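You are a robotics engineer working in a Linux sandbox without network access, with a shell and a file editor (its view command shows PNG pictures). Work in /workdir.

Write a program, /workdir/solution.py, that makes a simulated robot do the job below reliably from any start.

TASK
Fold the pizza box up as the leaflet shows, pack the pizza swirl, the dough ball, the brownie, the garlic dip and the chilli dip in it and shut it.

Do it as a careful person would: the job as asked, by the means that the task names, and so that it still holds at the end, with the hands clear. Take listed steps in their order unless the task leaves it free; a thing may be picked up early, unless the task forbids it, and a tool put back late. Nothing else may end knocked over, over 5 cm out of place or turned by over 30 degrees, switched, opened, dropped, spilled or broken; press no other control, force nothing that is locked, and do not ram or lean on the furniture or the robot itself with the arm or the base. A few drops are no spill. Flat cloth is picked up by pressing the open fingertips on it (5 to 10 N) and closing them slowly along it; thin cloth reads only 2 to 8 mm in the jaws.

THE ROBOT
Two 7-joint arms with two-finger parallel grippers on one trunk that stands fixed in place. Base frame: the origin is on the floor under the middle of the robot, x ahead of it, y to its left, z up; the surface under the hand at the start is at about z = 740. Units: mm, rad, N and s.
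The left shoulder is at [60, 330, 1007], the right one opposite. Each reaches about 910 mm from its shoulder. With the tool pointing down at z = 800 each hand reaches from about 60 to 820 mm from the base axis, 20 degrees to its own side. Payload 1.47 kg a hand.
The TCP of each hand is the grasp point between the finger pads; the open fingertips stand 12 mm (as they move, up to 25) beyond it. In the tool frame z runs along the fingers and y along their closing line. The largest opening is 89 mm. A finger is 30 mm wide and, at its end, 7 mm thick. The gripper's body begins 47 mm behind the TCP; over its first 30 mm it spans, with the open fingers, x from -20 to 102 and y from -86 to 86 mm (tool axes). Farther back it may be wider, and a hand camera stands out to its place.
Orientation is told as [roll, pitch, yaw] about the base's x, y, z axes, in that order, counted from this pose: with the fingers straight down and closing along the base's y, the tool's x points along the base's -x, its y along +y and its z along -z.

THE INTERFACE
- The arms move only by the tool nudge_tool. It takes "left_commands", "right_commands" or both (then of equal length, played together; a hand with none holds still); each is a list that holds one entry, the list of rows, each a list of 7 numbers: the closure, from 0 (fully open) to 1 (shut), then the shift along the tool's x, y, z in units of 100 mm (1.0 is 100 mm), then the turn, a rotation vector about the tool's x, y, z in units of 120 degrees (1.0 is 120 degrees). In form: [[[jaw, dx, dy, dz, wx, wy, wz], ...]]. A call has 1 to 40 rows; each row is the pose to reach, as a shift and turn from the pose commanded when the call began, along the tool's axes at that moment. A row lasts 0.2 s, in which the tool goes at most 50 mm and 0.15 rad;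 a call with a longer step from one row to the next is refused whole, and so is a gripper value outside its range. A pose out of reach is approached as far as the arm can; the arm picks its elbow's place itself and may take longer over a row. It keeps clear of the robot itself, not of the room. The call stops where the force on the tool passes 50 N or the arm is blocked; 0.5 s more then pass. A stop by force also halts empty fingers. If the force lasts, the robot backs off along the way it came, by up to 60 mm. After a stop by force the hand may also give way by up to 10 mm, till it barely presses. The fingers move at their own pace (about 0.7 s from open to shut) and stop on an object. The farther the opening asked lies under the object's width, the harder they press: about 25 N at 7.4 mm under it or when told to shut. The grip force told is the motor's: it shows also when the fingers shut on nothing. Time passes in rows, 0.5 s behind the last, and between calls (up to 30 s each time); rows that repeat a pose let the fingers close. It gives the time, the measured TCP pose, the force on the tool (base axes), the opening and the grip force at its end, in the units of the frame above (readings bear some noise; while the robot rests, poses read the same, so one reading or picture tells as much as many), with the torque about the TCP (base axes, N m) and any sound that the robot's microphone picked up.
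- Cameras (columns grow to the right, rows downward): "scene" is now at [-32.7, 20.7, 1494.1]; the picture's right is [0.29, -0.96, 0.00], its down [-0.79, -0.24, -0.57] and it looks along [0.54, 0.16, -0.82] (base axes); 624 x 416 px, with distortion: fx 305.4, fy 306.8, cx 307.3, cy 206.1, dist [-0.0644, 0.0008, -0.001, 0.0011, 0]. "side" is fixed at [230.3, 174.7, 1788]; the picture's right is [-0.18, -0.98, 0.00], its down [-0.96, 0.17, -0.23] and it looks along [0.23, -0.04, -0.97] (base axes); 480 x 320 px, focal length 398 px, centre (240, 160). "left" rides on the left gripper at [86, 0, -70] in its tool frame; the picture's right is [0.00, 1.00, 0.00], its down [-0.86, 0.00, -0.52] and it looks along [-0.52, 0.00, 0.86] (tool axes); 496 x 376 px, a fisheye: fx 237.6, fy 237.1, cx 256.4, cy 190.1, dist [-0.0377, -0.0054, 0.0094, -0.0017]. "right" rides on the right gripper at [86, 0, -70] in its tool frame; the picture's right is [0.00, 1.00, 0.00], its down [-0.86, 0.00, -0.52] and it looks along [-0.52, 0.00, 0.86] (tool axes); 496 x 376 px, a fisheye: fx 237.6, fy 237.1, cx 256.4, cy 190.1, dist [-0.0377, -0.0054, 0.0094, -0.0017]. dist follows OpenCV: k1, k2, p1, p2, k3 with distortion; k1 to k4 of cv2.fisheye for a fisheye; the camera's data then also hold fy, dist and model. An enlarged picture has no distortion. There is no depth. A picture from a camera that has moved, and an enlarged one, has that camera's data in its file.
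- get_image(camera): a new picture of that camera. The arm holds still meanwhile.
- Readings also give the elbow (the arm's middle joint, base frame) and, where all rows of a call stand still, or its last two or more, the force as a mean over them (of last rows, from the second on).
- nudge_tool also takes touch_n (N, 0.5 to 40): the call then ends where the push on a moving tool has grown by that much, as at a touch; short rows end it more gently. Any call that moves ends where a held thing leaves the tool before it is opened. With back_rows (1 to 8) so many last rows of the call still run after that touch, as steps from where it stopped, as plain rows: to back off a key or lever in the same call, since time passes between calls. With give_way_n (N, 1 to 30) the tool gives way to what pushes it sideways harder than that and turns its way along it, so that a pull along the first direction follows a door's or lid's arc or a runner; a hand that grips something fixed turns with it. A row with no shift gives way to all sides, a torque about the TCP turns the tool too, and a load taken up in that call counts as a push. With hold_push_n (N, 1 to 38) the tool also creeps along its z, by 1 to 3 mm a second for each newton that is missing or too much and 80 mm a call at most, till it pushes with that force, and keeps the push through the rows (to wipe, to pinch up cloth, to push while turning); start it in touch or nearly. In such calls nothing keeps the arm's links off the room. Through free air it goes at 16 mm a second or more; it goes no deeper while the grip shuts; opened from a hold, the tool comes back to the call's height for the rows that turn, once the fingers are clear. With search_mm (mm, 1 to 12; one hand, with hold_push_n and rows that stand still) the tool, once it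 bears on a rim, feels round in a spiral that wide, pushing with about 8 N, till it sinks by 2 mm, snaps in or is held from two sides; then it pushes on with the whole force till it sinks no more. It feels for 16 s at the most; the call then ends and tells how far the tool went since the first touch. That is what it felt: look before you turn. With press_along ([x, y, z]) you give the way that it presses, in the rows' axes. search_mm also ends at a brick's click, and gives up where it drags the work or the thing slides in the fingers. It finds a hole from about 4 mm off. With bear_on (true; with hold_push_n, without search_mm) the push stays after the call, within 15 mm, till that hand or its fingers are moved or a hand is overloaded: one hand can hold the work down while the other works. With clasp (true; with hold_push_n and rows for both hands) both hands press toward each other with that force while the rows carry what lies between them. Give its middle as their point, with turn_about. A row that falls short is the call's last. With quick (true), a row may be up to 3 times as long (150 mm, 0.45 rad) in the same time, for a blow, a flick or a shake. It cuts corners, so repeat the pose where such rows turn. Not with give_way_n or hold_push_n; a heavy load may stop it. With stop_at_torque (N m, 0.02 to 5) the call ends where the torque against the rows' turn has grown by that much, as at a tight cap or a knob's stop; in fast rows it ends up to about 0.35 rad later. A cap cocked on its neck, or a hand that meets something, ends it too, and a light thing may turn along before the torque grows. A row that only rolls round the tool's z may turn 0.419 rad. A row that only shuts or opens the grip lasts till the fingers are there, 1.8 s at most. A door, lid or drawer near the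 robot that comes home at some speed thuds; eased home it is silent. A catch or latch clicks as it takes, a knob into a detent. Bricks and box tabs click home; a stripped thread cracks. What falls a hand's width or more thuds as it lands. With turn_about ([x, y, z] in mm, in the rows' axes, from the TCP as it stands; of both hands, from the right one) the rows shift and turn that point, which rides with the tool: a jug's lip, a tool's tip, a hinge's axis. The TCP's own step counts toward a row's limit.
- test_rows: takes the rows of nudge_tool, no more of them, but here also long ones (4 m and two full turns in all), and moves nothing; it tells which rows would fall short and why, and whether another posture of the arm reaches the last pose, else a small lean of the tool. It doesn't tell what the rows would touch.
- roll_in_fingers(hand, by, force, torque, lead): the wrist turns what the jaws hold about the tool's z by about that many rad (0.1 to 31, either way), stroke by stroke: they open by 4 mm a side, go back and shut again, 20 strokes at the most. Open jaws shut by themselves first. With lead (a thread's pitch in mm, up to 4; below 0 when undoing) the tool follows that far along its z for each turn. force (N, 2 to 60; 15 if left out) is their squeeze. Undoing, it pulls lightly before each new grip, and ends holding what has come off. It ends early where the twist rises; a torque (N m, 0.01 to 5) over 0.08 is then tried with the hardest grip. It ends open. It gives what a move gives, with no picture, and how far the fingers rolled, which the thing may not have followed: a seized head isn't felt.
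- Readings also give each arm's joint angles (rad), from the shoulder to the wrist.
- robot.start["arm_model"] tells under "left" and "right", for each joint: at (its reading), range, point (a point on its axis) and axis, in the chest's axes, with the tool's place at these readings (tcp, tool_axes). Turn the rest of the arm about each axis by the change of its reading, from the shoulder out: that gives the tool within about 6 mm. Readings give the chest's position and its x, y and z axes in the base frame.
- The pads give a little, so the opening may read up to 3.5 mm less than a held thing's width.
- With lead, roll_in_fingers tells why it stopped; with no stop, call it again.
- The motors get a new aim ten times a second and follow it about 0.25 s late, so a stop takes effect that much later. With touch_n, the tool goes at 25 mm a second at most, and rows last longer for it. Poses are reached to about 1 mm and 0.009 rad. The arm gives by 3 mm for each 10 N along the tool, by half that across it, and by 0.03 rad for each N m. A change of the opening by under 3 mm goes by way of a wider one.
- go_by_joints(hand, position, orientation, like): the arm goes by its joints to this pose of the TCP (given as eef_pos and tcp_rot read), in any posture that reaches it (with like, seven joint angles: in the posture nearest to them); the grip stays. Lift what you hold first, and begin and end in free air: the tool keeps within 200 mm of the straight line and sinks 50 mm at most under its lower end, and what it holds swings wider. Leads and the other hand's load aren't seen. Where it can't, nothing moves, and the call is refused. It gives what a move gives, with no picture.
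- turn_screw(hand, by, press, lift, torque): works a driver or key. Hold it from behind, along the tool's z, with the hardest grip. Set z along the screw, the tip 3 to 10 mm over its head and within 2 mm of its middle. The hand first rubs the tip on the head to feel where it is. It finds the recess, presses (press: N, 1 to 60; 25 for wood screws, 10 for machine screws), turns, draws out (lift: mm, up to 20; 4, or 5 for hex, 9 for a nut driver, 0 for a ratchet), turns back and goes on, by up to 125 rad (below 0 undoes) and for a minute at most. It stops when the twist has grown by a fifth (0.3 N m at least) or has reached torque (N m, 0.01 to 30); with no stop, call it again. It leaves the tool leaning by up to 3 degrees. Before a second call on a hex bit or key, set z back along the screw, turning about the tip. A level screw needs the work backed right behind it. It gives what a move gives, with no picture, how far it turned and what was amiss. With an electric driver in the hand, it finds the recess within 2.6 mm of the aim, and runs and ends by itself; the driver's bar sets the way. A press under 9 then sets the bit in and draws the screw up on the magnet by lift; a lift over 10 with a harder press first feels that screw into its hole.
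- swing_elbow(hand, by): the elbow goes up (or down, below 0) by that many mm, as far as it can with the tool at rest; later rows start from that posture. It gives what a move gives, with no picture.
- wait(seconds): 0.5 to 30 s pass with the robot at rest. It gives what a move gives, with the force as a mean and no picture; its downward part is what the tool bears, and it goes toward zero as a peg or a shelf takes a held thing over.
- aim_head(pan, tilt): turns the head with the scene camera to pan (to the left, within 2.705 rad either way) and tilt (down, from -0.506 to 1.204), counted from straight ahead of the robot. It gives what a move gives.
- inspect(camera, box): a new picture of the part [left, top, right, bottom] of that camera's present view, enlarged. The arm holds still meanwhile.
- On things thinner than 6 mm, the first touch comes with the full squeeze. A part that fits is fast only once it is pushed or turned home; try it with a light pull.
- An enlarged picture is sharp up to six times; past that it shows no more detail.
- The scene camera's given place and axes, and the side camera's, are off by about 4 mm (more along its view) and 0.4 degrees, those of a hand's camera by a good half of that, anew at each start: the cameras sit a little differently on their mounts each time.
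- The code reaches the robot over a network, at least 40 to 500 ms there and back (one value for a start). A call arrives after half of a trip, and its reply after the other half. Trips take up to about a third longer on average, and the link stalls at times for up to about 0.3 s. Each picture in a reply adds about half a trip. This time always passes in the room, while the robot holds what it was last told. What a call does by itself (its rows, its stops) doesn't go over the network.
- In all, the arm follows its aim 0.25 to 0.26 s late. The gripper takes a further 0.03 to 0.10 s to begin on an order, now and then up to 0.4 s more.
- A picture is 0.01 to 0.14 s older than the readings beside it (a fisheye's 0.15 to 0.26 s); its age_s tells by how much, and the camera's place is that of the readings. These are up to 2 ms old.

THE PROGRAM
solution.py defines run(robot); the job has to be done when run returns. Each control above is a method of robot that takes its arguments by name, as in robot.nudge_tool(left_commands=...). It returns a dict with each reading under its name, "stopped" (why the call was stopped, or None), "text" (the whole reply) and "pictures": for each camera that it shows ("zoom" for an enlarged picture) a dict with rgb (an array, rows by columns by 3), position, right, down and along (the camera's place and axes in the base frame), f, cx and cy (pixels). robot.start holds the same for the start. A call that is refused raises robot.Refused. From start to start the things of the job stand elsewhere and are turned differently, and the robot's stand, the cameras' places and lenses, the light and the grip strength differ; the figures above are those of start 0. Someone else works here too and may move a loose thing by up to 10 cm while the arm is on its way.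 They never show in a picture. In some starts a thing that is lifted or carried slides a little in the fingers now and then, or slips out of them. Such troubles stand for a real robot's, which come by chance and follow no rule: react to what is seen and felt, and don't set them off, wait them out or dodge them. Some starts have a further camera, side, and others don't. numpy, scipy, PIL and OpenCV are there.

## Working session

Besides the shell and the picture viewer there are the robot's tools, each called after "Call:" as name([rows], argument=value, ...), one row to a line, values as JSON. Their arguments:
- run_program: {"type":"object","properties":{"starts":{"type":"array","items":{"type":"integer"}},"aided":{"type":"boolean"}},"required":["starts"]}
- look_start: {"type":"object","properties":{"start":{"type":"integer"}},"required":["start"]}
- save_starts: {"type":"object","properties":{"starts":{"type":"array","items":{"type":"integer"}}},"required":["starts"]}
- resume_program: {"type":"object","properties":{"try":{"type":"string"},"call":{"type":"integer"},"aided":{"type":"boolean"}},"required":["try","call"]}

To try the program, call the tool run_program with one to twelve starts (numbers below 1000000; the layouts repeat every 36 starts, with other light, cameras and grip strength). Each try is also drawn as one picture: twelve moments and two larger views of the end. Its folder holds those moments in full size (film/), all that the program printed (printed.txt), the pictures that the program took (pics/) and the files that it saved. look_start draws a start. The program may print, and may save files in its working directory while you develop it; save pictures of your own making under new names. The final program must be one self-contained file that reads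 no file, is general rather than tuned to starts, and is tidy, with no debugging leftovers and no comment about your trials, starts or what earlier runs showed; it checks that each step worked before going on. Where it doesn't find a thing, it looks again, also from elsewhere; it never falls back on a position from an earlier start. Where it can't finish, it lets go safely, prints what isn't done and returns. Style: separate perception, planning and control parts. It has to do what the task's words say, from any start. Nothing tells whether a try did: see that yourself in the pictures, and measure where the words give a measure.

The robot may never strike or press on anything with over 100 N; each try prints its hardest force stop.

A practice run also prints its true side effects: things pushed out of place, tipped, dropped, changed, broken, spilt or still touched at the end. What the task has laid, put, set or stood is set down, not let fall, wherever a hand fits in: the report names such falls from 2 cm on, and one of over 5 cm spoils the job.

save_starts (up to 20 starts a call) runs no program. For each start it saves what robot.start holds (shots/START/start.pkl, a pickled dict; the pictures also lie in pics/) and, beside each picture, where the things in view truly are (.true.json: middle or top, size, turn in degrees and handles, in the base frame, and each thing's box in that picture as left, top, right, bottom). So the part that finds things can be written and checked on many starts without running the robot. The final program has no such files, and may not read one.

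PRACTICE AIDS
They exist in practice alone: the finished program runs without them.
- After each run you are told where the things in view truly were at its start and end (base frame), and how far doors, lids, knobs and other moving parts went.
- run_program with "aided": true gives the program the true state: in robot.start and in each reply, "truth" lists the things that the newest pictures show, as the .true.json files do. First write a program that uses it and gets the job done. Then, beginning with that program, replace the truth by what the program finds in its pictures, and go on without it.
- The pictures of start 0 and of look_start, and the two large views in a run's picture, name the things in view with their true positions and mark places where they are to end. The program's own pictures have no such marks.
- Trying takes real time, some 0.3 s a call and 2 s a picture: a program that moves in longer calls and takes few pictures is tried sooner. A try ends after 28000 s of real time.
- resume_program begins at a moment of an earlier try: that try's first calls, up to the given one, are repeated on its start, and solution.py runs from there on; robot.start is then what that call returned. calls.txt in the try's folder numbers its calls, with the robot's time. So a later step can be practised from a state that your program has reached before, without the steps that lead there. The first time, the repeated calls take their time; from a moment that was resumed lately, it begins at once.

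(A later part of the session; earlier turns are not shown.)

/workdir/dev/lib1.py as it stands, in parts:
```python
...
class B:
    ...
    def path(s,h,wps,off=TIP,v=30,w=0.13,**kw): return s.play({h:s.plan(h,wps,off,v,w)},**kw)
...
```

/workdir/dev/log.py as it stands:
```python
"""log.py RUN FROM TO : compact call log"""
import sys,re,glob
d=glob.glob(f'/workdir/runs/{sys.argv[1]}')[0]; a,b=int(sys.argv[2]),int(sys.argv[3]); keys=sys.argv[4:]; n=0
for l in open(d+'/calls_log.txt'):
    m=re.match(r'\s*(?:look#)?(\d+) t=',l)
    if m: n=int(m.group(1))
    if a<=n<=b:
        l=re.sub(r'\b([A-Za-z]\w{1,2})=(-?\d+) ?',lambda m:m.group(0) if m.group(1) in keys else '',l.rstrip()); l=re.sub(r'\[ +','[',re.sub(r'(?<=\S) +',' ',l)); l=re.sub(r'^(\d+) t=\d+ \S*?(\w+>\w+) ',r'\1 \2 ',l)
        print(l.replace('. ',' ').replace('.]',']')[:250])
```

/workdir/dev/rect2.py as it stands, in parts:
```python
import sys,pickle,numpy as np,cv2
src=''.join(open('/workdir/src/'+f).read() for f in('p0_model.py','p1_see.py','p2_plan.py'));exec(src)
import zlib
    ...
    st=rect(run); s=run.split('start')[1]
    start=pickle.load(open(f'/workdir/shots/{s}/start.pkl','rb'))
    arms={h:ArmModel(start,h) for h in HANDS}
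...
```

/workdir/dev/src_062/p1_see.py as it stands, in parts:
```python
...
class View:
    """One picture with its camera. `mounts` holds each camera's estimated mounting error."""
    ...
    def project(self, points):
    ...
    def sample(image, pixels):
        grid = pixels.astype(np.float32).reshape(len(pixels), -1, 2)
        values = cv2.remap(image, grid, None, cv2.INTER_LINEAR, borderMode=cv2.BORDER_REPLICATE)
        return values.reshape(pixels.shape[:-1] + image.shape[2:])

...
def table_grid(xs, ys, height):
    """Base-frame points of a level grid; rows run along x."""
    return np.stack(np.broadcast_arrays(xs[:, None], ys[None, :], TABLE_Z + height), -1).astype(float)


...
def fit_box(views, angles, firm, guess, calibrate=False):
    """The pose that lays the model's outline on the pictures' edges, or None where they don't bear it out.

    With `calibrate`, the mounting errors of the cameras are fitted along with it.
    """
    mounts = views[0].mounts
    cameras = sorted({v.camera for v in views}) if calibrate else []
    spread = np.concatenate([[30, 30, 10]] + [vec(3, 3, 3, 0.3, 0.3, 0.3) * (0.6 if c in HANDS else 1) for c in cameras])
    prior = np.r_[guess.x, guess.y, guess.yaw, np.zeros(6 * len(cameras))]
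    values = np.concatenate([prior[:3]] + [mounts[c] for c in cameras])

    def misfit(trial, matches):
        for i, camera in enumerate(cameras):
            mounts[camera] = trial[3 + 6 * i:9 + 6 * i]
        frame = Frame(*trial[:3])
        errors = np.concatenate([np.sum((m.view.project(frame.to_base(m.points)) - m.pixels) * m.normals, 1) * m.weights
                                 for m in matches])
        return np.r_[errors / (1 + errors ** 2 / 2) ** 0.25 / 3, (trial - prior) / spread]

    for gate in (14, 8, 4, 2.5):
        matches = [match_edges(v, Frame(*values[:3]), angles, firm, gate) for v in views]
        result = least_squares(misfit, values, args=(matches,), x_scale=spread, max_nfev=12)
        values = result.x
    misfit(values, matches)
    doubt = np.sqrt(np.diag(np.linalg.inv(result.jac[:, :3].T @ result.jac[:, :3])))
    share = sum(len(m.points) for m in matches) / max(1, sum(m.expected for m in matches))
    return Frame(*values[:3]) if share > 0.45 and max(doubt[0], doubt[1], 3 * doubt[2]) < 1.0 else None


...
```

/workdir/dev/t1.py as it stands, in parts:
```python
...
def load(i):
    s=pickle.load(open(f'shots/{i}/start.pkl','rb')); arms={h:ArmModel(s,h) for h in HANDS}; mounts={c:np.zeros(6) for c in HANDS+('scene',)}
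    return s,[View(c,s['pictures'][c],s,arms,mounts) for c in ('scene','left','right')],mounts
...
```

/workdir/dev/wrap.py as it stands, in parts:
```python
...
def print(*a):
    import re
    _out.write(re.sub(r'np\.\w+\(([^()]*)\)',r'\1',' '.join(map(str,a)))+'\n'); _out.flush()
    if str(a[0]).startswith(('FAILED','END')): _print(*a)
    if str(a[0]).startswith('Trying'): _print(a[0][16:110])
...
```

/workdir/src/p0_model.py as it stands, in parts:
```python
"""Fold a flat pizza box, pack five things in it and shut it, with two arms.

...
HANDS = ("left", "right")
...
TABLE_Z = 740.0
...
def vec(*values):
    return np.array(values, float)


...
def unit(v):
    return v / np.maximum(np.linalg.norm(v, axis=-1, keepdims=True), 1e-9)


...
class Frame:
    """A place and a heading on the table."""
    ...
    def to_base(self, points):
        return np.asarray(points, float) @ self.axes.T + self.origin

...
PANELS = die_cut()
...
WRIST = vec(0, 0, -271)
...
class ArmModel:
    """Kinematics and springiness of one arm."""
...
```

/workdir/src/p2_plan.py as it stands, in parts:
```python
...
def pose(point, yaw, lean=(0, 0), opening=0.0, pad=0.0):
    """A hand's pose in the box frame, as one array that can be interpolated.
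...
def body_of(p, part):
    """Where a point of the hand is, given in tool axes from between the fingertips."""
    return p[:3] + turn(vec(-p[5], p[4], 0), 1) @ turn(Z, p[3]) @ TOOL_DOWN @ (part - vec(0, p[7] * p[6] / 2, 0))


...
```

View /workdir/v.png

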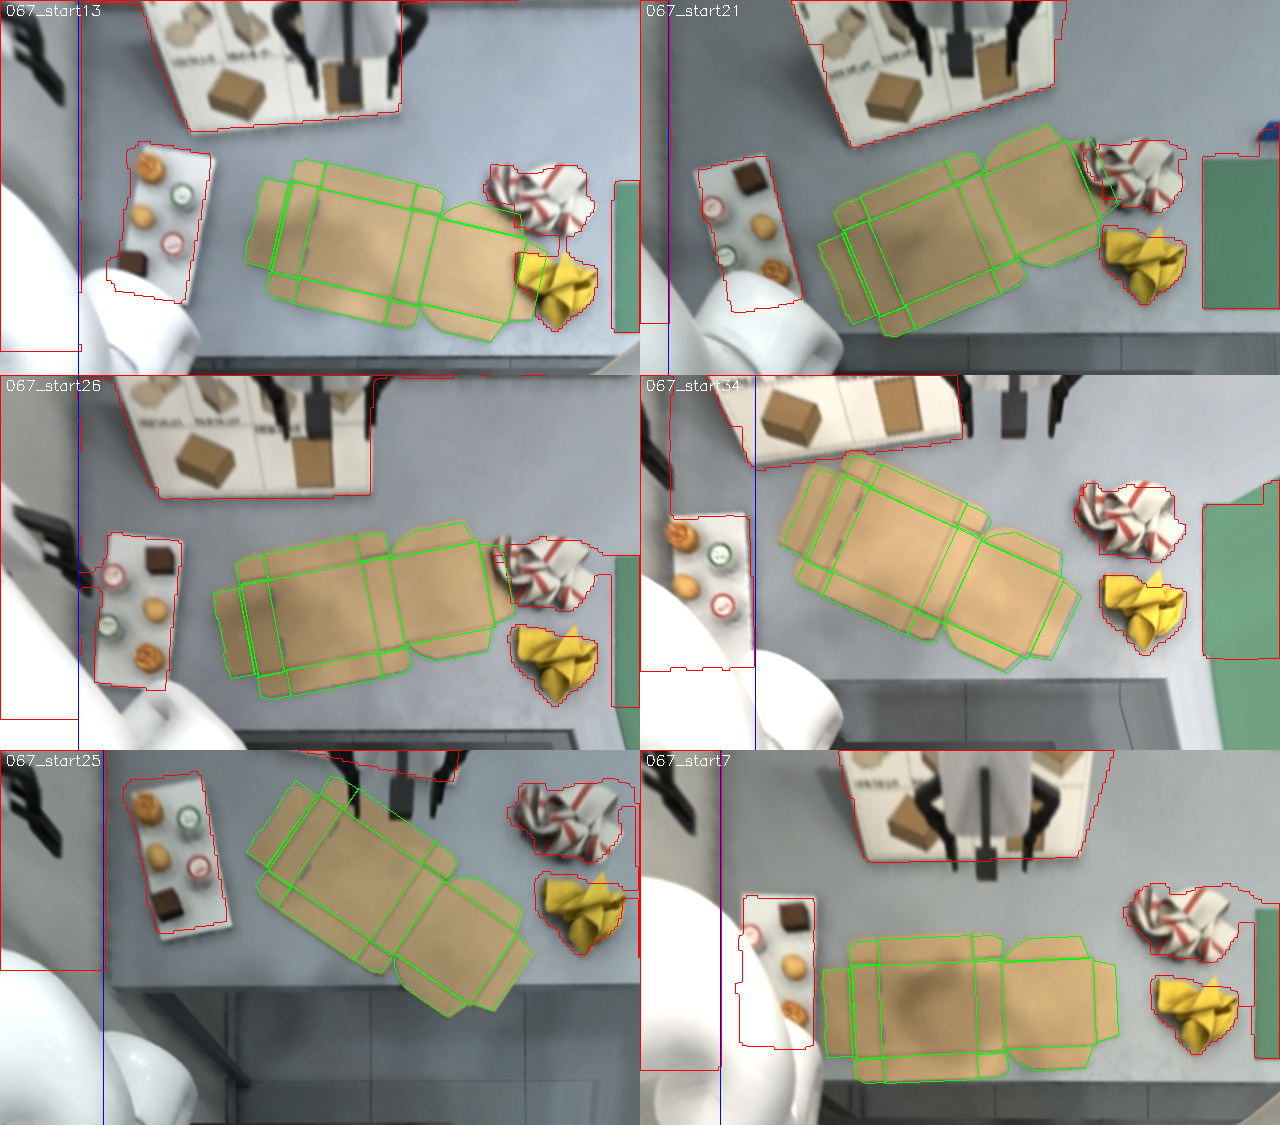

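```bash
cd /workdir; ls runs/067_start13/pics | grep png | head -24 | tr '\n' ' '; echo; ls runs/067_start13/pics | grep right.png | tr '\n' ' '; echo;  ls runs/067_start26/pics | grep right.png | tr '\n' ' '; python dev/log.py 067_start13 200 240 k2 k3 | cut -c1-200
```

```text
000_left.png 000_right.png 000_scene.png 000_side.png 001_scene.png 002_left.png 003_right.png 006_left.png 007_right.png 008_scene.png 010_left.png 011_right.png 012_scene.png 014_left.png 015_right.png 016_scene.png 017_zoom.png 020_zoom.png 021_left.png 022_right.png 033_zoom.png 034_left.png 035_right.png 041_zoom.png 
000_right.png 003_right.png 007_right.png 011_right.png 015_right.png 022_right.png 035_right.png 043_right.png 088_right.png 098_right.png 121_right.png 129_right.png 146_right.png 156_right.png 164_right.png 236_right.png 241_right.png 249_right.png 254_right.png 264_right.png 278_right.png 283_right.png 293_right.png 301_right.png 306_right.png 316_right.png 324_right.png 330_right.png 339_right.png 353_right.png 358_right.png 368_right.png 374_right.png 
000_right.png 004_right.png 008_right.png 012_right.png 016_right.png 023_right.png 036_right.png 044_right.png 088_right.png 098_right.png 121_right.png 129_right.png 145_right.png 156_right.png 164_right.png 235_right.png 241_right.png 250_right.png 260_right.png 265_right.png 275_right.png 292_right.png 301_right.png 309_right.png 316_right.png 330_right.png 335_right.png 348_right.png 353_right.png 363_right.png 372_right.png 377_right.png 389_right.png 394_right.png 404_right.png 409_right.png   look#200 t=388 [399.5 130.4 -1 ] moved [-0.5 0 -0.1] err [-0.5 0.4 0 ] tilt 0 
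== 9 get the lid's edge off the table
201 make_room>travel | R n16 [3 -428.3 189.2] y-180 l[0 -10] w0.2 F[0.6 0.6 -0.6] e-22,-360,1296 
202 hover>travel | L n5 [1.7 91.4 90.4] y-180 l[0 -0] w36.1 F[0.7 0.7 0 ] e48,301,1301 
  look#205 t=397 [399.5 130.3 -1 ] moved [-0 -0.1 -0 ] err [-0.5 0.3 0 ] tilt 0 
206 make_room>pull | L n5 [-1.1 94.1 24.6] y-180 l[0 -0] w36.1 F[-0.1 -0 1.2] e111,316,1300 
207 make_room>pull | L n6 [0.2 93.2 21.6] y-180 l[0 0] w9.6 F[-0.2 0.5 2 ] e109,315,1301 
208 make_room>pull | L n9 [11.4 127.7 21.4] y-187 l[0 0] w9.6 F[-1.5 -0.8 3.5] e114,319,1300 
209 make_room>pull | L n9 [11 126.7 98.8] y-187 l[-0 0] w35.7 F[0.1 0.4 0.5] e48,301,1303 
  look#212 t=407 [400.2 165.7 -7.9] moved [0.2 0.7 0.1] err [-0.8 -0.3 0.1] tilt 0 
213 hold>travel | R n4 [0.4 -430.4 190.8] y-180 l[-0 -10] w0.2 F[0.7 -0.7 -0.1] e-79,-368,1268 
214 hover>travel | L n9 [-1.7 -179.3 123.2] y-180 l[0 30] w0.0 F[-0.4 -0.7 -0.3] e84,298,1303 
  look#217 t=412 [400.7 164.8 -8 ] moved [0.5 -0.9 -0.1] err [-0.3 -1.2 0 ] tilt 0 
218 lift>hold | L n16 [2.3 -244.9 17.3] y-180 l[-0 30] w0.0 F[-0.1 -0.2 0.5] e210,270,1257 
219 hold_down>touch_down | L n1 [-0.4 -245.3 10.3] y-180 l[-0 30] w0.0 F[0.7 0.2 -0.4] e215,267,1253 
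220 hold_down>touch_down | L n8 [-0.8 -244.5 6.3] y-180 l[0 30] w0.0 F[0.8 0.3 1.6] e217,265,1250 
      ! stopped in row 4 (left hand): the force on the tool changed by as much as was asked; the commanded pose now lies on the row's line, as far along as the tool got
221 hold_down>press | L n5 [-0.6 -244.6 4.4] y-180 l[-0 31] w0.0 F[2 0.3 11.9] e222,270,1250 k3=1
222 hold_down>press | L n6 [-0.6 -244.5 3.4] y-180 l[-1 31] w0.0 F[0.2 5.7 31.9] e223,270,1245 k3=2
223 hold_down>press | L n4 [-0.5 -244.5 3.3] y-180 l[-1 31] w0.0 F[0.9 5.2 33 ] e225,274,1248 k3=2
224 lift>travel | L(still) n0 [-0.5 -244.5 3.3] y-180 l[-1 31] w0.0 F[0.9 5.4 33.7] e225,274,1248 | R n5 [0.3 -366.2 94.8] y-180 l[0 -6] w40.0 F[-0.3 -0.1 0.3] e-1,-347,1297 k3=2
  look#226 t=427 [400.9 164.4 -8 ] moved [0.2 -0.3 -0.1] err [-0.1 -0.6 -0 ] tilt 0 k3=2
227 lift_edge>travel | L(still) n0 [-2 -245.1 4.3] y-180 l[-1 31] w0.0 F[3.5 -0.8 24.3] e223,274,1248 | R n5 [1.7 -365.2 8.9] y-180 l[0 -6] w40.0 F[-0.2 0.1 0.8] e87,-318,1299 
228 lift>lift_edge | L(still) n0 [-2 -245.3 3.4] y-180 l[-1 31] w0.0 F[-0.6 2.4 32.3] e224,271,1249 | R n5 [-0.2 -363.8 6.2] y-180 l[-0 -6] w40.4 F[0.8 -2.1 6.9] e91,-317,1305 k3=2
229 lift_edge>push | L(still) n0 [-1.9 -245.2 3.5] y-180 l[-1 31] w0.0 F[-0.3 3.3 33.3] e224,271,1249 | R n12 [0.4 -358 6.3] y-181 l[-0 -5] w42.6 F[-0.7 -11.9 13.1] e94,-312,1303 k3=1
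230 lift_edge>push | L(still) n0 [-1.8 -244.9 6.1] y-180 l[-1 31] w0.0 F[-0.9 2.1 6.3] e223,274,1249 | R n6 [0.2 -356.4 8.6] y-180 l[0 -6] w40.0 F[0.1 -0.6 3.1] e92,-313,1302 k2=1 k3=-3
      ! stopped in row 4 (right hand): the held thing left the tool; the commanded pose is now the measured one
231 push>press | L n5 [-1.9 -245.2 5 ] y-180 l[-1 31] w0.0 F[-1.1 2.3 16.4] e225,273,1247 k3=-1
232 push>press | L n6 [-1.9 -245.4 4.3] y-180 l[-2 32] w0.0 F[1.5 3.8 31.2] e229,278,1245 k3=1
233 back_out>back_out | L(still) n0 [-2.1 -245.6 3.9] y-180 l[-2 32] w0.0 F[1 3.5 31.6] e231,280,1244 | R n14 [0.5 -358.7 111 ] y-180 l[0 -6] w51.9 F[0 -0.3 -0.1] e-4,-346,1297 k3=3
234 release>travel | L(still) n0 [-2.1 -245.6 3.9] y-180 l[-2 32] w0.0 F[0.8 4.2 31.7] e231,280,1244 | R n5 [1 -431 191.4] y-180 l[-0 -10] w0.2 F[0.4 0.2 0.2] e-79,-368,1268 k3=3
235 release>let_go | L n5 [-2.7 -246.6 11.6] y-180 l[-1 31] w0.0 F[0.3 0.1 -0.3] e216,274,1252 k2=2 k3=1
236 back_out>release | L n27 [-0.7 -177 124 ] y-180 l[-0 30] w0.0 F[0.7 -0.8 -0.4] e85,297,1299 k2=2 k3=1
  look#239 t=452 [400.9 162 -8.5] moved [-0 -2.4 -0.4] err [-0.1 0 0.5] tilt 0 k2=2 k3=1
240 hold>travel | R n3 [0.5 -429.8 189 ] y-180 l[0 -10] w0.2 F[-0.7 0.3 0.4] e-83,-367,1264 k2=2 k3=1
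```

```bash
cd /workdir; python - <<'E'
import cv2,numpy as np
fs=['067_start13/pics/007_right.png','067_start13/pics/011_right.png','067_start13/pics/236_right.png','067_start13/pics/249_right.png','067_start26/pics/012_right.png','067_start26/pics/235_right.png']
ims=[cv2.imread('runs/'+f) for f in fs]
ims=[np.clip(i*1.25,0,255).astype(np.uint8) for i in ims]
cv2.imwrite('v.png',np.vstack([np.hstack(ims[:3]),np.hstack(ims[3:])]))
E
```

```text
(no output)
```

View /workdir/v.png

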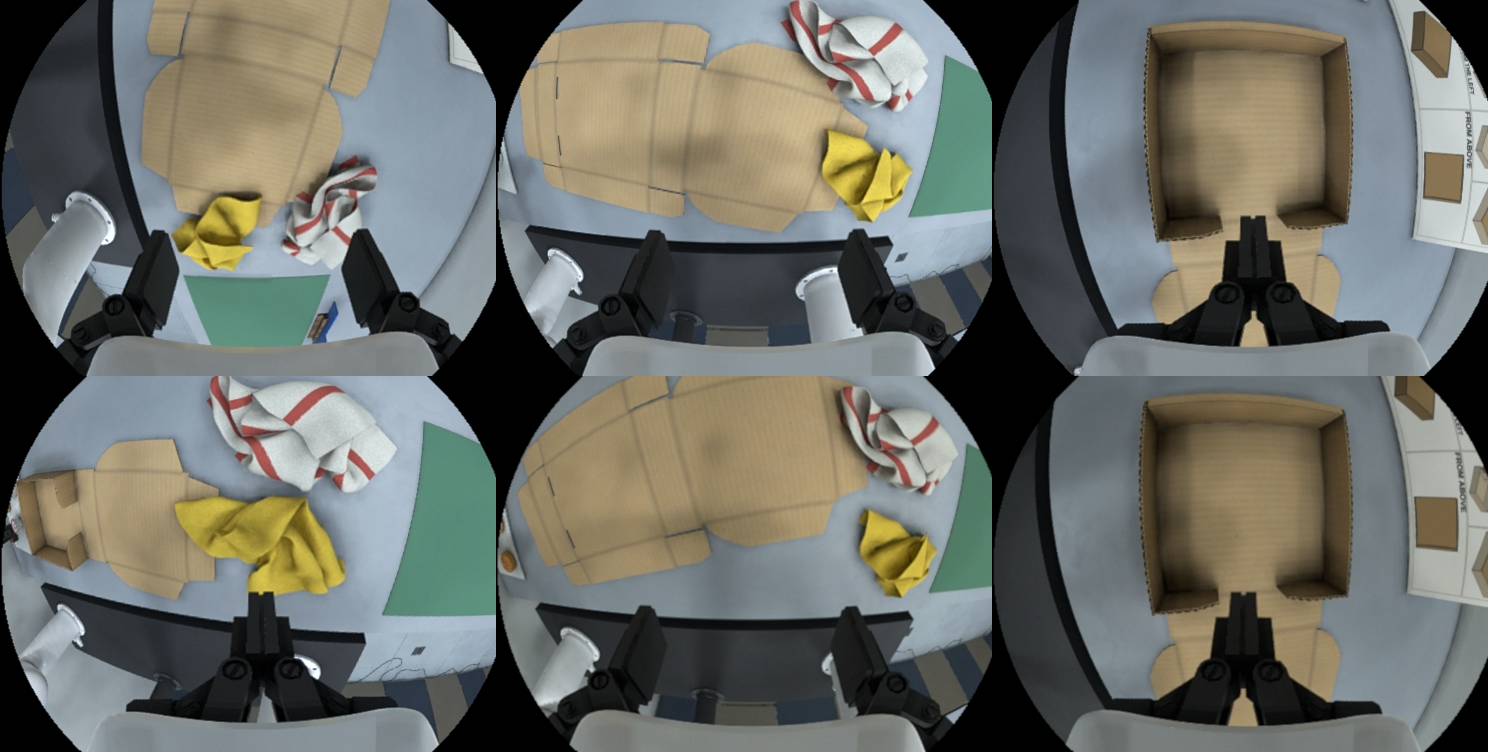

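```bash
cd /workdir; cat > dev/rect3.py <<'E'
import sys,pickle,numpy as np,cv2,json
src=''.join(open('/workdir/src/'+f).read() for f in('p0_model.py','p1_see.py','p2_plan.py'));exec(src)
tiles=[]
for s in sys.argv[1:]:
    start=pickle.load(open(f'/workdir/shots/{s}/start.pkl','rb'))
    arms={h:ArmModel(start,h) for h in HANDS}
    d=json.load(open(f'/workdir/shots/{s}/pics/000_scene.true.json')); d=d if isinstance(d,list) else d['things']
    b=[t for t in d if t['name']=='pizza box'][0]; c=b.get('centre') or b['middle']; f=Frame(c[0],c[1],b['yaw']+180)
    v=View('scene',start['pictures']['scene'],start,arms,{'scene':np.zeros(6)})
    xs,ys=np.arange(260,-260,-2.0),np.arange(400,-600,-2.0)
    g=f.to_base(table_grid(xs,ys,3-TABLE_Z))
    im=np.clip(v.sample(v.rgb,v.project(g))*1.5,0,255).astype(np.uint8)[...,::-1].copy()
    for p in PANELS.values():
        q=p.outline; cv2.polylines(im,[np.c_[(400-q[:,1])/2,(260-q[:,0])/2].round().astype(np.int32)],True,(0,255,0),1)
    cv2.putText(im,s,(5,15),0,.5,(255,255,255)); tiles.append(im)
while len(tiles)%3: tiles.append(tiles[0]*0)
cv2.imwrite('/workdir/v.png',np.vstack([np.hstack(tiles[i:i+3]) for i in range(0,len(tiles),3)]))
E
python dev/rect3.py 13 21 26 27 30 31 32 3 19
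```

```text
(no output)
```

View /workdir/v.png

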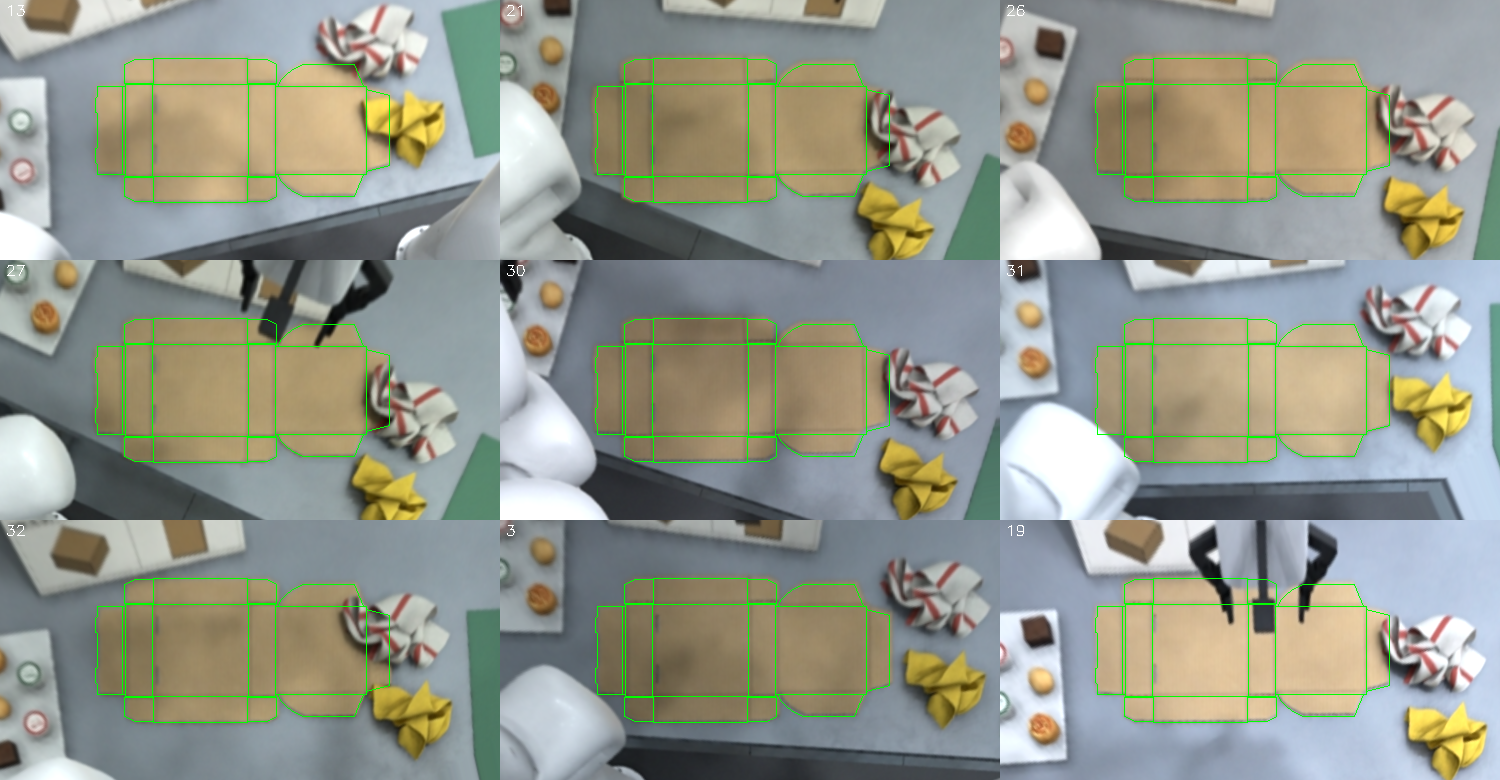

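```bash
cd /workdir; grep -nE "^== 13|Trying|place" runs/067_start7/out.txt | cut -c1-120; n=$(grep "^== 13" runs/067_start7/out.txt | sed 's/.*call \([0-9]*\).*/\1/'); python dev/log.py 067_start7 $n $((n+42)) k1 k2 Nw | sed 's/L(still) n0//' | cut -c1-230
```

```text
10:   place -11 [445. 165.  -8.] 24
65:== 13 fold up the near wing (call 286, t=568, real 1507)
67:Trying again to fold up the near wing: the near wing's edge is not on the pad
71:Trying again to fold up the near wing: stopped in row 21 (right hand): the force on the tool passed its limit at 56 N
75:Trying again to fold up the near wing: stopped in row 21 (right hand): the force on the tool passed its limit at 51 N
82:Trying again to fold up the near wing: right hand out of reach, approached as far as the arm can: row 1 (row 1: joint
  look#286 t=568 [442 163.6 -5.9] moved [0 0 0] err [1 6.6 0.1] tilt 23 k1=22 k2=1 
== 13 fold up the near wing
287 hold_down>press | L n4 [1 -244.2 3.4] y-180 l[-1 32] w0.0 F[5.2 -0.1 34.6] e212,239,1243 k1=22 k2=1 
288 lift>travel |  [0.9 -244.2 3.4] y-180 l[-1 32] w0.0 F[4.9 0.3 34 ] e212,239,1243 | R n16 [-119.6 -260.8 93.3] y-270 l[-6 -0] w40.1 F[-0.5 0.3 0.5] e-35,-293,1289 k1=22 k2=1 
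  look#290 t=574 [442 163.6 -5.9] moved [0 0 0] err [1 6.6 0.1] tilt 23 k1=22 k2=1 
291 lift_edge>travel |  [0.8 -244.3 3.4] y-180 l[-1 32] w0.0 F[5.5 -0.2 36.1] e212,239,1243 | R n5 [-120.9 -260.3 11.6] y-270 l[-6 0] w40.1 F[0 -0.1 -0.2] e68,-281,1304 k1=22 k2=1 
292 lift>lift_edge |  [0.8 -244.3 3.4] y-180 l[-1 32] w0.0 F[6.1 1.1 33.8] e212,239,1243 | R n6 [-121.6 -260.2 1.5] y-270 l[-5 0] w42.4 F[-6.6 -7.7 18.4] e112,-300,1297 k1=22 k2=1 
293 lift_edge>push |  [0.7 -244.3 3.4] y-180 l[-1 32] w0.0 F[6.4 0.3 33.4] e212,239,1243 | R n12 [-117.9 -259.7 1.8] y-269 l[-4 0] w44.5 F[-13.4 -14.2 34.1] e121,-303,1298 k1=22 k2=1 
294 back_out>back_out |  [0.7 -244.3 3.4] y-180 l[-1 32] w0.0 F[5.4 -0 35.1] e212,239,1243 | R n13 [-124 -265.3 115.3] y-270 l[-6 0] w56.8 F[0.5 0.3 0.1] e-61,-292,1276 k1=22 k2=1 
295 release>travel |  [0.8 -244.4 3.3] y-180 l[-1 32] w0.0 F[5.9 0.4 34.3] e212,239,1243 | R n16 [-0.3 -429.9 190.2] y-180 l[0 -10] w0.0 F[0.4 0 1 ] e-16,-343,1292 k1=22 k2=1 
296 release>let_go | L n7 [0.9 -244.9 9.9] y-180 l[0 30] w0.0 F[0.2 0.8 -0.2] e208,239,1249 k1=22 k2=2 
297 back_out>release | L n27 [0 -177.9 126.3] y-180 l[-0 30] w0.0 F[0.3 0.5 0.3] e122,294,1295 k1=22 k2=3 
  look#300 t=598 [442.2 163.9 -5.9] moved [0.1 0.3 0 ] err [0.2 -2.1 0.1] tilt 0 k1=22 k2=3 
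301 hold>travel | R n3 [1 -429.5 190.1] y-180 l[0 -10] w0.0 F[1 -0.4 0.3] e-18,-345,1295 k1=22 k2=3 
302 hover>travel | L n3 [-0.6 -179.6 123.8] y-180 l[-0 30] w0.0 F[1.1 -0.4 -0.2] e122,292,1294 k1=22 k2=3 
  look#305 t=602 [442.2 163.9 -5.9] moved [0 0 0] err [0.2 -2.1 0.1] tilt 0 k1=22 k2=3 
306 lift>hold | L n16 [0.5 -244.9 17 ] y-180 l[-0 30] w0.0 F[0.3 -0.5 -0.5] e203,239,1251 k1=22 k2=3 
307 hold_down>touch_down | L n1 [0.8 -245.1 11.3] y-180 l[-0 30] w0.0 F[-0.4 -0.5 -0.9] e206,241,1252 k1=22 k2=3 
308 hold_down>touch_down | L n8 [0.8 -245.4 5.3] y-180 l[-0 30] w0.0 F[0.3 -0.1 0.8] e210,239,1246 k1=22 k2=1 
      ! stopped in row 5 (left hand): the force on the tool changed by as much as was asked; the commanded pose now lies on the row's line, as far along as the tool got
309 hold_down>press | L n7 [0.6 -245.4 3.8] y-180 l[-1 31] w0.0 F[5.4 -2 16.8] e215,240,1244 k1=22 k2=1 
310 hold_down>press | L n6 [0.5 -245.3 3.5] y-180 l[-2 32] w0.0 F[6.5 -0 34 ] e214,242,1246 k1=22 k2=1 
  look#312 t=614 [442.2 163.9 -5.9] moved [0 0 0] err [1.2 5.9 0.1] tilt 23 k1=22 k2=1 
313 lift>travel |  [0.5 -245.3 3.5] y-180 l[-2 32] w0.0 F[5.4 -0.4 35.7] e214,242,1246 | R n18 [-125.1 -259 29.9] y-270 l[-13 0] w40.2 F[0.5 0.3 0.3] e-14,-258,1287 k1=22 k2=1 
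314 fold>bend_over |  [0.5 -245.3 3.5] y-180 l[-2 32] w0.0 F[6.5 -0.5 34.2] e214,242,1246 | R n3 [-121.3 -258.5 10 ] y-270 l[-13 -0] w40.2 F[0.6 0.5 0.3] e16,-243,1287 k1=22 k2=1 
315 fold>bend_over |  [1.2 -244.2 4.9] y-179 l[0 33] w0.0 F[-2 1.5 6.9] e217,247,1245 | R n22 [-33 -256.1 25.5] y-271 l[-16 -2] w40.2 F[-0.7 0.1 -0.7] e60,-230,1290 k1=22 k2=1 
      ! stopped in row 21 (right hand): the force on the tool passed its limit at 56 N (the readings are from after the stop) (hand on the other arm); the commanded pose is now the measured one
316 back_out>back_out |  [4.6 -243.9 4.8] y-179 l[-1 33] w0.0 F[3.5 1 4.3] e218,242,1243 | R n12 [-40.4 -257.1 111.1] y-271 l[-16 -1] w51.9 F[0.3 0.5 -0.2] e-24,-259,1284 k1=22 k2=1 
317 release>travel |  [4.1 -243.9 4.8] y-179 l[-1 33] w0.0 F[1 1.1 5.2] e218,242,1243 | R n17 [-1.2 -430.3 189 ] y-180 l[0 -10] w0.0 F[-0.3 -0.3 0.3] e-21,-334,1295 k1=22 k2=1 
318 release>let_go | L n3 [5.1 -245.9 14.6] y-179 l[-0 32] w0.0 F[-0.6 0.3 0 ] e212,245,1247 k1=22 k2=2 
319 back_out>release | L n26 [-0.6 -177.3 126.7] y-180 l[-0 30] w0.0 F[-0 0.3 -0.1] e121,295,1296 k1=21 k2=3 
  look#322 t=640 [442.3 163.9 -5.9] moved [0.1 -0 -0 ] err [0.3 -2.1 0.1] tilt 0 k1=21 k2=3 
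323 hold>travel | R n3 [0.3 -430.8 189.9] y-180 l[0 -10] w0.0 F[-0.1 -0.2 -0.1] e-15,-330,1290 k1=21 k2=3 
324 hover>travel | L n3 [-0.4 -180 124.7] y-180 l[-0 30] w0.0 F[-0.6 0.2 -0.4] e121,291,1292 k1=21 k2=3 
  look#327 t=644 [442.4 164 -5.9] moved [0.1 0.1 0 ] err [0.4 -2 0.1] tilt 0 k1=21 k2=3 
328 lift>hold | L n16 [-0.6 -244.7 16.1] y-180 l[-0 30] w0.0 F[-0.1 0.6 -0.1] e207,242,1254 k1=21 k2=3 
```

```bash
cd /workdir; grep -B2 -A1 "blocked" runs/067_start25/calls_log.txt | cut -c1-235 | sed 's/ Fs=.*//' | head -40; echo; grep -B2 -A1 "blocked" runs/067_start15/calls_log.txt | cut -c1-235 | sed 's/ Fs=.*//'; python - <<'E'
import pickle,zlib
for s in (2,12,18,5,15,34,25,21,13,26,7,28):
    st=pickle.loads(zlib.decompress(open(f'runs/067_start{s}/state_1.bin','rb').read())); print(s,st['room']['wall'],st['room']['edge'],end='; ')
E
```

```text
205 t=356 perform>raise_front | L n23 [  0.5 167.5  28.7] y-180 l[ 0. 26.] w39.6 F[-0.6 -0.3 -0.7] e185,436,1252 | R(still) n0 [-11.2 -30.4   7.7] y-0 l[-16. -11.] w0.0 F[-0.1 -1.   2.7] e215,-214,1234
      ! the left forearm leant on something, up to 23 N
      ! stopped in row 4 (left hand): the arm was blocked (forearm on something outside); the commanded pose is now the measured one
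206 t=358 perform>back_out>raise_elbows | R(still) n0 [-10.4 -30.4   7.7] y-0 l[-16. -11.] w0.0 F[ 0.4 -0.5  2.4] e215,-214,1234
--
232 t=395 perform>lock_front | L n18 [ 48.  147.7  64.8] y-181 l[-0. 50.] w46.1 F[ 0.2 -0.   0.8] e228,419,1235 | R(still) n0 [ -9.1 -28.7   7.7] y-0 l[-17. -11.] w0.0 F[-0.1  0.6  3. ] e221,-221,1232
      ! the left forearm leant on something, up to 71 N
      ! stopped in row 12 (left hand): the arm was blocked (forearm on something outside); the commanded pose is now the measured one
233 t=398 perform>back_out>back_out | L n9 [ 47.8 156.8  79.6] y-181 l[ 0. 50.] w58.0 F[-0.4  0.5  0.9] e218,428,1237 | R(still) n0 [ -9.2 -28.7   7.9] y-0 l[-17. -11.] w0.0 F[ 1.2 -1.7  1.6] e219,-218,1232
      ! the left forearm leant on something, up to 30 N
      ! stopped in row 7 (left hand): the arm was blocked (hand on something outside); the commanded pose is now the measured one
234 t=399 perform>back_out>back_out | L n7 [ 45.6 159.7  83.9] y-182 l[ 1. 50.] w69.9 F[0.  0.3 0. ] e219,427,1237 | R(still) n0 [ -9.6 -28.2   7.9] y-0 l[-17. -11.] w0.0 F[-0.4 -0.5  1.3] e219,-218,1232
      ! the left forearm leant on something, up to 32 N
      ! stopped in row 5 (left hand): the arm was blocked (forearm on something outside); the commanded pose is now the measured one
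235 t=401 perform>back_out>back_out | L n7 [ 44.8 167.1  93.6] y-183 l[ 1. 50.] w82.1 F[-0.  -0.2  0.1] e214,427,1244 | R(still) n0 [ -9.4 -28.2   8. ] y-0 l[-17. -11.] w0.0 F[-0.4 -0.3  1. ] e219,-218,1232
      ! the left forearm leant on something, up to 33 N
      ! stopped in row 6 (left hand): the arm was blocked (forearm on something outside); the commanded pose is now the measured one
236 t=402 perform>back_out>back_out | L n6 [ 43.4 171.1  97.7] y-183 l[ 1. 50.] w82.1 F[ 0.3  0.1 -0.3] e214,426,1246 | R(still) n0 [ -9.9 -27.8   8.2] y-0 l[-17. -11.] w0.0 F[-0.1 -0.2  0. ] e219,-218,1232
      ! the left forearm leant on something, up to 29 N
      ! stopped in row 4 (left hand): the arm was blocked; the commanded pose is now the measured one
240 t=404 back_out>release>let_go | R n3 [ -9.4 -28.5  17.6] y-0 l[-17. -11.] w0.0 F[0.  0.1 0. ] e219,-223,1237

509 t=962 perform>shut | L n6 [ -0.  122.3  41.9] y-180 l[-0. 58.] w0.1 F[-0.5  1.  -0.3] e140,551,1185
      ! the left forearm leant on something, up to 24 N
      ! stopped in row 5 (left hand): the arm was blocked (forearm on something outside); the commanded pose is now the measured one
510 t=963 perform>back_out>raise_elbows
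2 604.0 288.0; 12 652.0 336.0; 18 604.0 340.0; 5 552.0 188.0; 15 704.0 288.0; 34 530.0 288.0; 25 554.0 440.0; 21 704.0 236.0; 13 604.0 188.0; 26 604.0 192.0; 7 600.0 240.0; 28 654.0 230.0; 
```

```bash
cd /workdir; ls runs/067_start25/film runs/067_start25/pics | grep -E "s.png|scene.png" | tail -16 | tr '\n' ' '; python - <<'E'
import cv2,glob,numpy as np
a=sorted(glob.glob('runs/067_start25/film/*.png'))
s=sorted(glob.glob('runs/067_start25/pics/*_scene.png'))
ims=[cv2.imread(f) for f in (a[0],a[-2],a[-1],s[-1])]
ims=[cv2.resize(i,(720,480)) for i in ims]
cv2.imwrite('v.png',np.clip(np.vstack([np.hstack(ims[:2]),np.hstack(ims[2:])])*1.3,0,255).astype(np.uint8))
E
```

```text
03_64s.png 04_91s.png 05_114s.png 06_142s.png 07_179s.png 08_224s.png 09_288s.png 10_361s.png 11_405s.png 000_scene.png 002_scene.png 009_scene.png 013_scene.png 017_scene.png 037_scene.png 274_scene.png 
```

View /workdir/v.png

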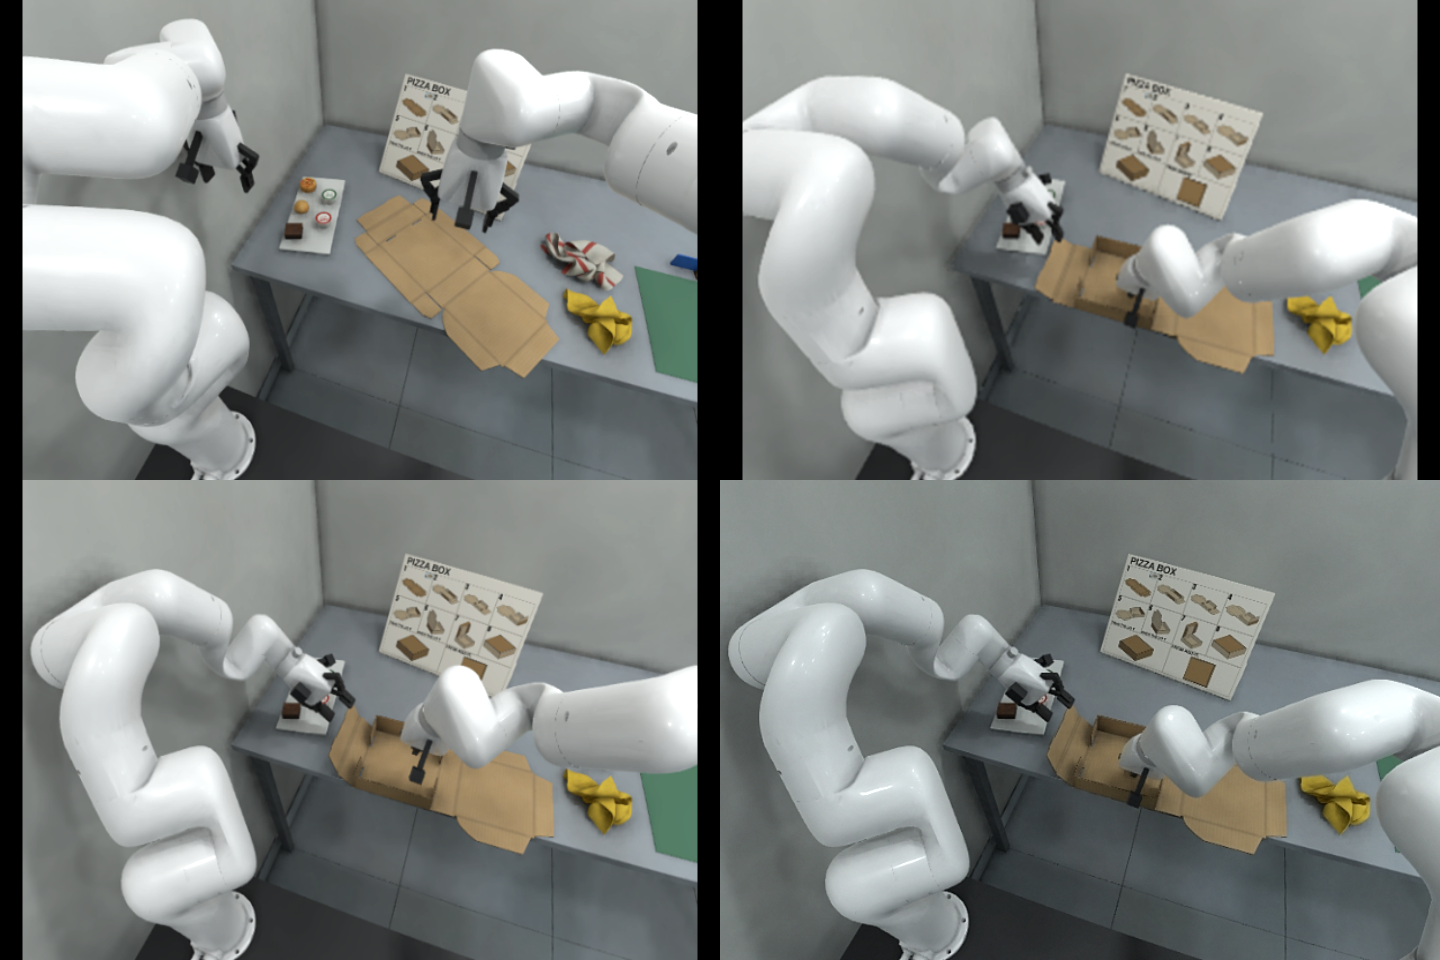

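```bash
cd /workdir; cat > dev/elb.py <<'E'
import sys,re,pickle,zlib,numpy as np
src=''.join(open('/workdir/src/'+f).read() for f in('p0_model.py','p1_see.py','p2_plan.py'));exec(src)
def rows(run):
    st=pickle.loads(zlib.decompress(open(f'/workdir/runs/{run}/state_1.bin','rb').read())); f=Frame(*st['frame']); step=''
    for l in open(f'/workdir/runs/{run}/calls_log.txt'):
        m=re.match(r'  look#\d+ t=\d+ \[(.*?)\]',l)
        if m: f=Frame(*map(float,m.group(1).split()))
        if l.startswith('=='): step=l.split()[1]
        m=re.match(r'(\d+) t=\d+ (\S*) \| L n(\d+) \[(.*?)\] y(\S+) l\[(.*?)\] w(\S+) F.*? e(\S+)',l)
        if m:
            p=pose(list(map(float,m.group(4).split())),float(m.group(5)),list(map(float,m.group(6).split())),float(m.group(7)))
            w=f.to_base(body_of(p,WRIST)); e=vec(*map(float,m.group(8).split(','))); s=vec(60,330,1007)
            a=unit(w-s); side=unit(np.cross(Z,a)); up=np.cross(a,side)
            yield int(m.group(1)),step,m.group(2)[-22:],p,w,e,np.degrees(np.arctan2((e-s)@side,(e-s)@up)),st['room']['wall']
if __name__=='__main__':
    for r in rows(sys.argv[1]):
        if int(sys.argv[2])<=r[0]<=int(sys.argv[3]): print(r[0],r[1],r[2],'yaw',r[3][3],'lean',r[3][4:6],'wrist',r[4].round(),'elbow',r[5],'swivel %.0f'%r[6],'gap %.0f'%(r[7]-r[5][1]))
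E
python dev/elb.py 067_start25 184 233; python dev/elb.py 067_start15 503 530; python - <<'E'
import sys; sys.path.insert(0,'dev'); from elb import *
for s in (2,12,18,5,15,25,21,13,26,7,28):
    R=list(rows(f'067_start{s}')); best={}
    for r in R:
        g=r[7]-r[5][1]
        if r[1] not in best or g<best[r[1]][0]: best[r[1]]=(round(g),round(r[6]))
    print(s,R[0][7],{k:v for k,v in best.items() if v[0]<215})
E
```

```text
184 6 perform>fold_ear yaw -180.0 lean [8. 8.] wrist [ 415.  219. 1019.] elbow [ 138.  331. 1296.] swivel 5 gap 223
185 6 perform>fold_ear yaw -180.0 lean [8. 8.] wrist [ 494.  198. 1019.] elbow [ 207.  358. 1262.] swivel 15 gap 196
186 6 perform>fold_ear yaw -180.0 lean [8. 8.] wrist [ 495.  198. 1019.] elbow [ 207.  358. 1262.] swivel 15 gap 196
188 6 perform>fold_ear yaw -180.0 lean [8. 8.] wrist [ 478.  271. 1091.] elbow [ 118.  324. 1299.] swivel 0 gap 230
192 7 aise_front>lift>travel yaw -180.0 lean [-0.  6.] wrist [ 513.  313. 1101.] elbow [ 143.  359. 1288.] swivel 7 gap 195
195 7 >lift>lift_edge>travel yaw -180.0 lean [-0.  6.] wrist [ 513.  312. 1023.] elbow [ 193.  388. 1267.] swivel 14 gap 166
196 7 e_front>lift>lift_edge yaw -180.0 lean [-0.  6.] wrist [ 513.  313. 1012.] elbow [ 204.  389. 1263.] swivel 14 gap 165
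197 7 nt>lift>lift_edge>push yaw -180.0 lean [-0.  5.] wrist [ 514.  300. 1013.] elbow [ 201.  383. 1260.] swivel 14 gap 171
198 7 nt>lift>lift_edge>push yaw -180.0 lean [0. 6.] wrist [ 514.  304. 1020.] elbow [ 199.  387. 1264.] swivel 14 gap 167
199 7 nt>lift>lift_edge>push yaw -180.0 lean [0. 6.] wrist [ 514.  300. 1033.] elbow [ 188.  381. 1269.] swivel 13 gap 173
200 7 nt>lift>lift_edge>push yaw -180.0 lean [0. 6.] wrist [ 514.  294. 1043.] elbow [ 182.  377. 1275.] swivel 12 gap 177
201 7 nt>lift>lift_edge>push yaw -180.0 lean [-0.  6.] wrist [ 514.  286. 1053.] elbow [ 179.  371. 1273.] swivel 12 gap 183
202 7 nt>lift>lift_edge>push yaw -180.0 lean [-0.  6.] wrist [ 514.  277. 1058.] elbow [ 178.  371. 1278.] swivel 12 gap 183
203 7 e_front>lift>lift_edge yaw -180.0 lean [0. 7.] wrist [ 512.  313. 1042.] elbow [ 179.  381. 1274.] swivel 12 gap 173
204 7 perform>raise_front yaw -180.0 lean [-0. 20.] wrist [ 513.  362. 1008.] elbow [ 194.  417. 1256.] swivel 17 gap 137
205 7 perform>raise_front yaw -180.0 lean [ 0. 26.] wrist [ 512.  376. 1012.] elbow [ 185.  436. 1252.] swivel 21 gap 118
207 7 form>back_out>back_out yaw -180.0 lean [-0. 26.] wrist [ 513.  391. 1094.] elbow [ 145.  354. 1288.] swivel 3 gap 200
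213 7 front>lift>hold>travel yaw -180.0 lean [-0. -0.] wrist [ 651.   50. 1106.] elbow [ 289.  258. 1186.] swivel 13 gap 296
225 7 aise_front>lift>travel yaw -180.0 lean [-0. 20.] wrist [ 514.  380. 1027.] elbow [ 184.  365. 1273.] swivel 5 gap 189
226 7 perform>raise_front yaw -180.0 lean [-0. 20.] wrist [ 514.  358. 1009.] elbow [ 199.  366. 1269.] swivel 6 gap 188
227 7 perform>raise_front yaw -180.0 lean [-0. 22.] wrist [ 516.  252. 1085.] elbow [ 163.  334. 1285.] swivel 5 gap 220
228 7 perform>raise_front yaw -180.0 lean [ 0. 28.] wrist [ 538.  415. 1065.] elbow [ 179.  378. 1274.] swivel 6 gap 176
231 8 form>lock_front>travel yaw -180.0 lean [-0. 28.] wrist [ 562.  416. 1066.] elbow [ 193.  384. 1265.] swivel 7 gap 170
232 8 perform>lock_front yaw -181.0 lean [-0. 50.] wrist [562. 444. 979.] elbow [ 228.  419. 1235.] swivel 12 gap 135
233 8 form>back_out>back_out yaw -181.0 lean [ 0. 50.] wrist [561. 453. 994.] elbow [ 218.  428. 1237.] swivel 14 gap 126
505 19 perform>shut>travel yaw -180.0 lean [ 0. 45.] wrist [ 467.  592. 1019.] elbow [ 110.  514. 1233.] swivel 30 gap 190
509 19 perform>shut yaw -180.0 lean [-0. 58.] wrist [471. 617. 926.] elbow [ 140.  551. 1185.] swivel 33 gap 153
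511 19 form>back_out>back_out yaw -180.0 lean [-0. 58.] wrist [475. 642. 993.] elbow [ 163.  488. 1238.] swivel 15 gap 216
515 19 perform>shut>travel yaw -180.0 lean [-0. 45.] wrist [ 468.  591. 1022.] elbow [ 150.  443. 1263.] swivel 10 gap 261
519 19 perform>shut yaw -180.0 lean [ 0. 60.] wrist [467. 603. 913.] elbow [ 181.  502. 1214.] swivel 17 gap 202
523 19 perform>shut yaw -180.0 lean [-0. 50.] wrist [ 474.  622. 1040.] elbow [ 147.  453. 1262.] swivel 12 gap 251
524 19 perform>shut yaw -180.0 lean [ 0. 50.] wrist [ 463.  565. 1056.] elbow [ 135.  412. 1283.] swivel 7 gap 292
525 19 perform>shut yaw -180.0 lean [ 0. 60.] wrist [465. 574. 950.] elbow [ 168.  478. 1240.] swivel 16 gap 226
526 19 perform>shut yaw -180.0 lean [ 0. 12.] wrist [ 442.  414. 1072.] elbow [ 107.  332. 1300.] swivel -2 gap 372
527 19 perform>shut yaw -180.0 lean [-0. 12.] wrist [ 444.  416. 1050.] elbow [ 117.  350. 1298.] swivel 1 gap 354
529 19 perform>shut yaw -180.0 lean [-0. 12.] wrist [ 443.  415. 1110.] elbow [  88.  302. 1301.] swivel -7 gap 402
530 19 perform>shut yaw -180.0 lean [-0.  0.] wrist [ 448.  458. 1161.] elbow [  86.  307. 1301.] swivel -6 gap 397
2 604.0 {'8': (179, 12), '19': (192, 3)}
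12 652.0 {}
18 604.0 {'8': (196, 5)}
5 552.0 {'0': (121, 19), '1': (149, 13), '2': (173, 8), '3': (203, 1), '5': (194, 3), '6': (175, 4), '7': (210, 2), '8': (202, 4), '14': (195, 6), '17': (204, -3), '18': (205, -7), '19': (192, 6)}
15 704.0 {'19': (153, 33)}
25 554.0 {'1': (167, 19), '3': (175, 20), '5': (172, 19), '6': (196, 15), '7': (118, 21), '8': (126, 14)}
21 704.0 {}
13 604.0 {'8': (208, 6)}
26 604.0 {}
7 600.0 {}
28 654.0 {}
```

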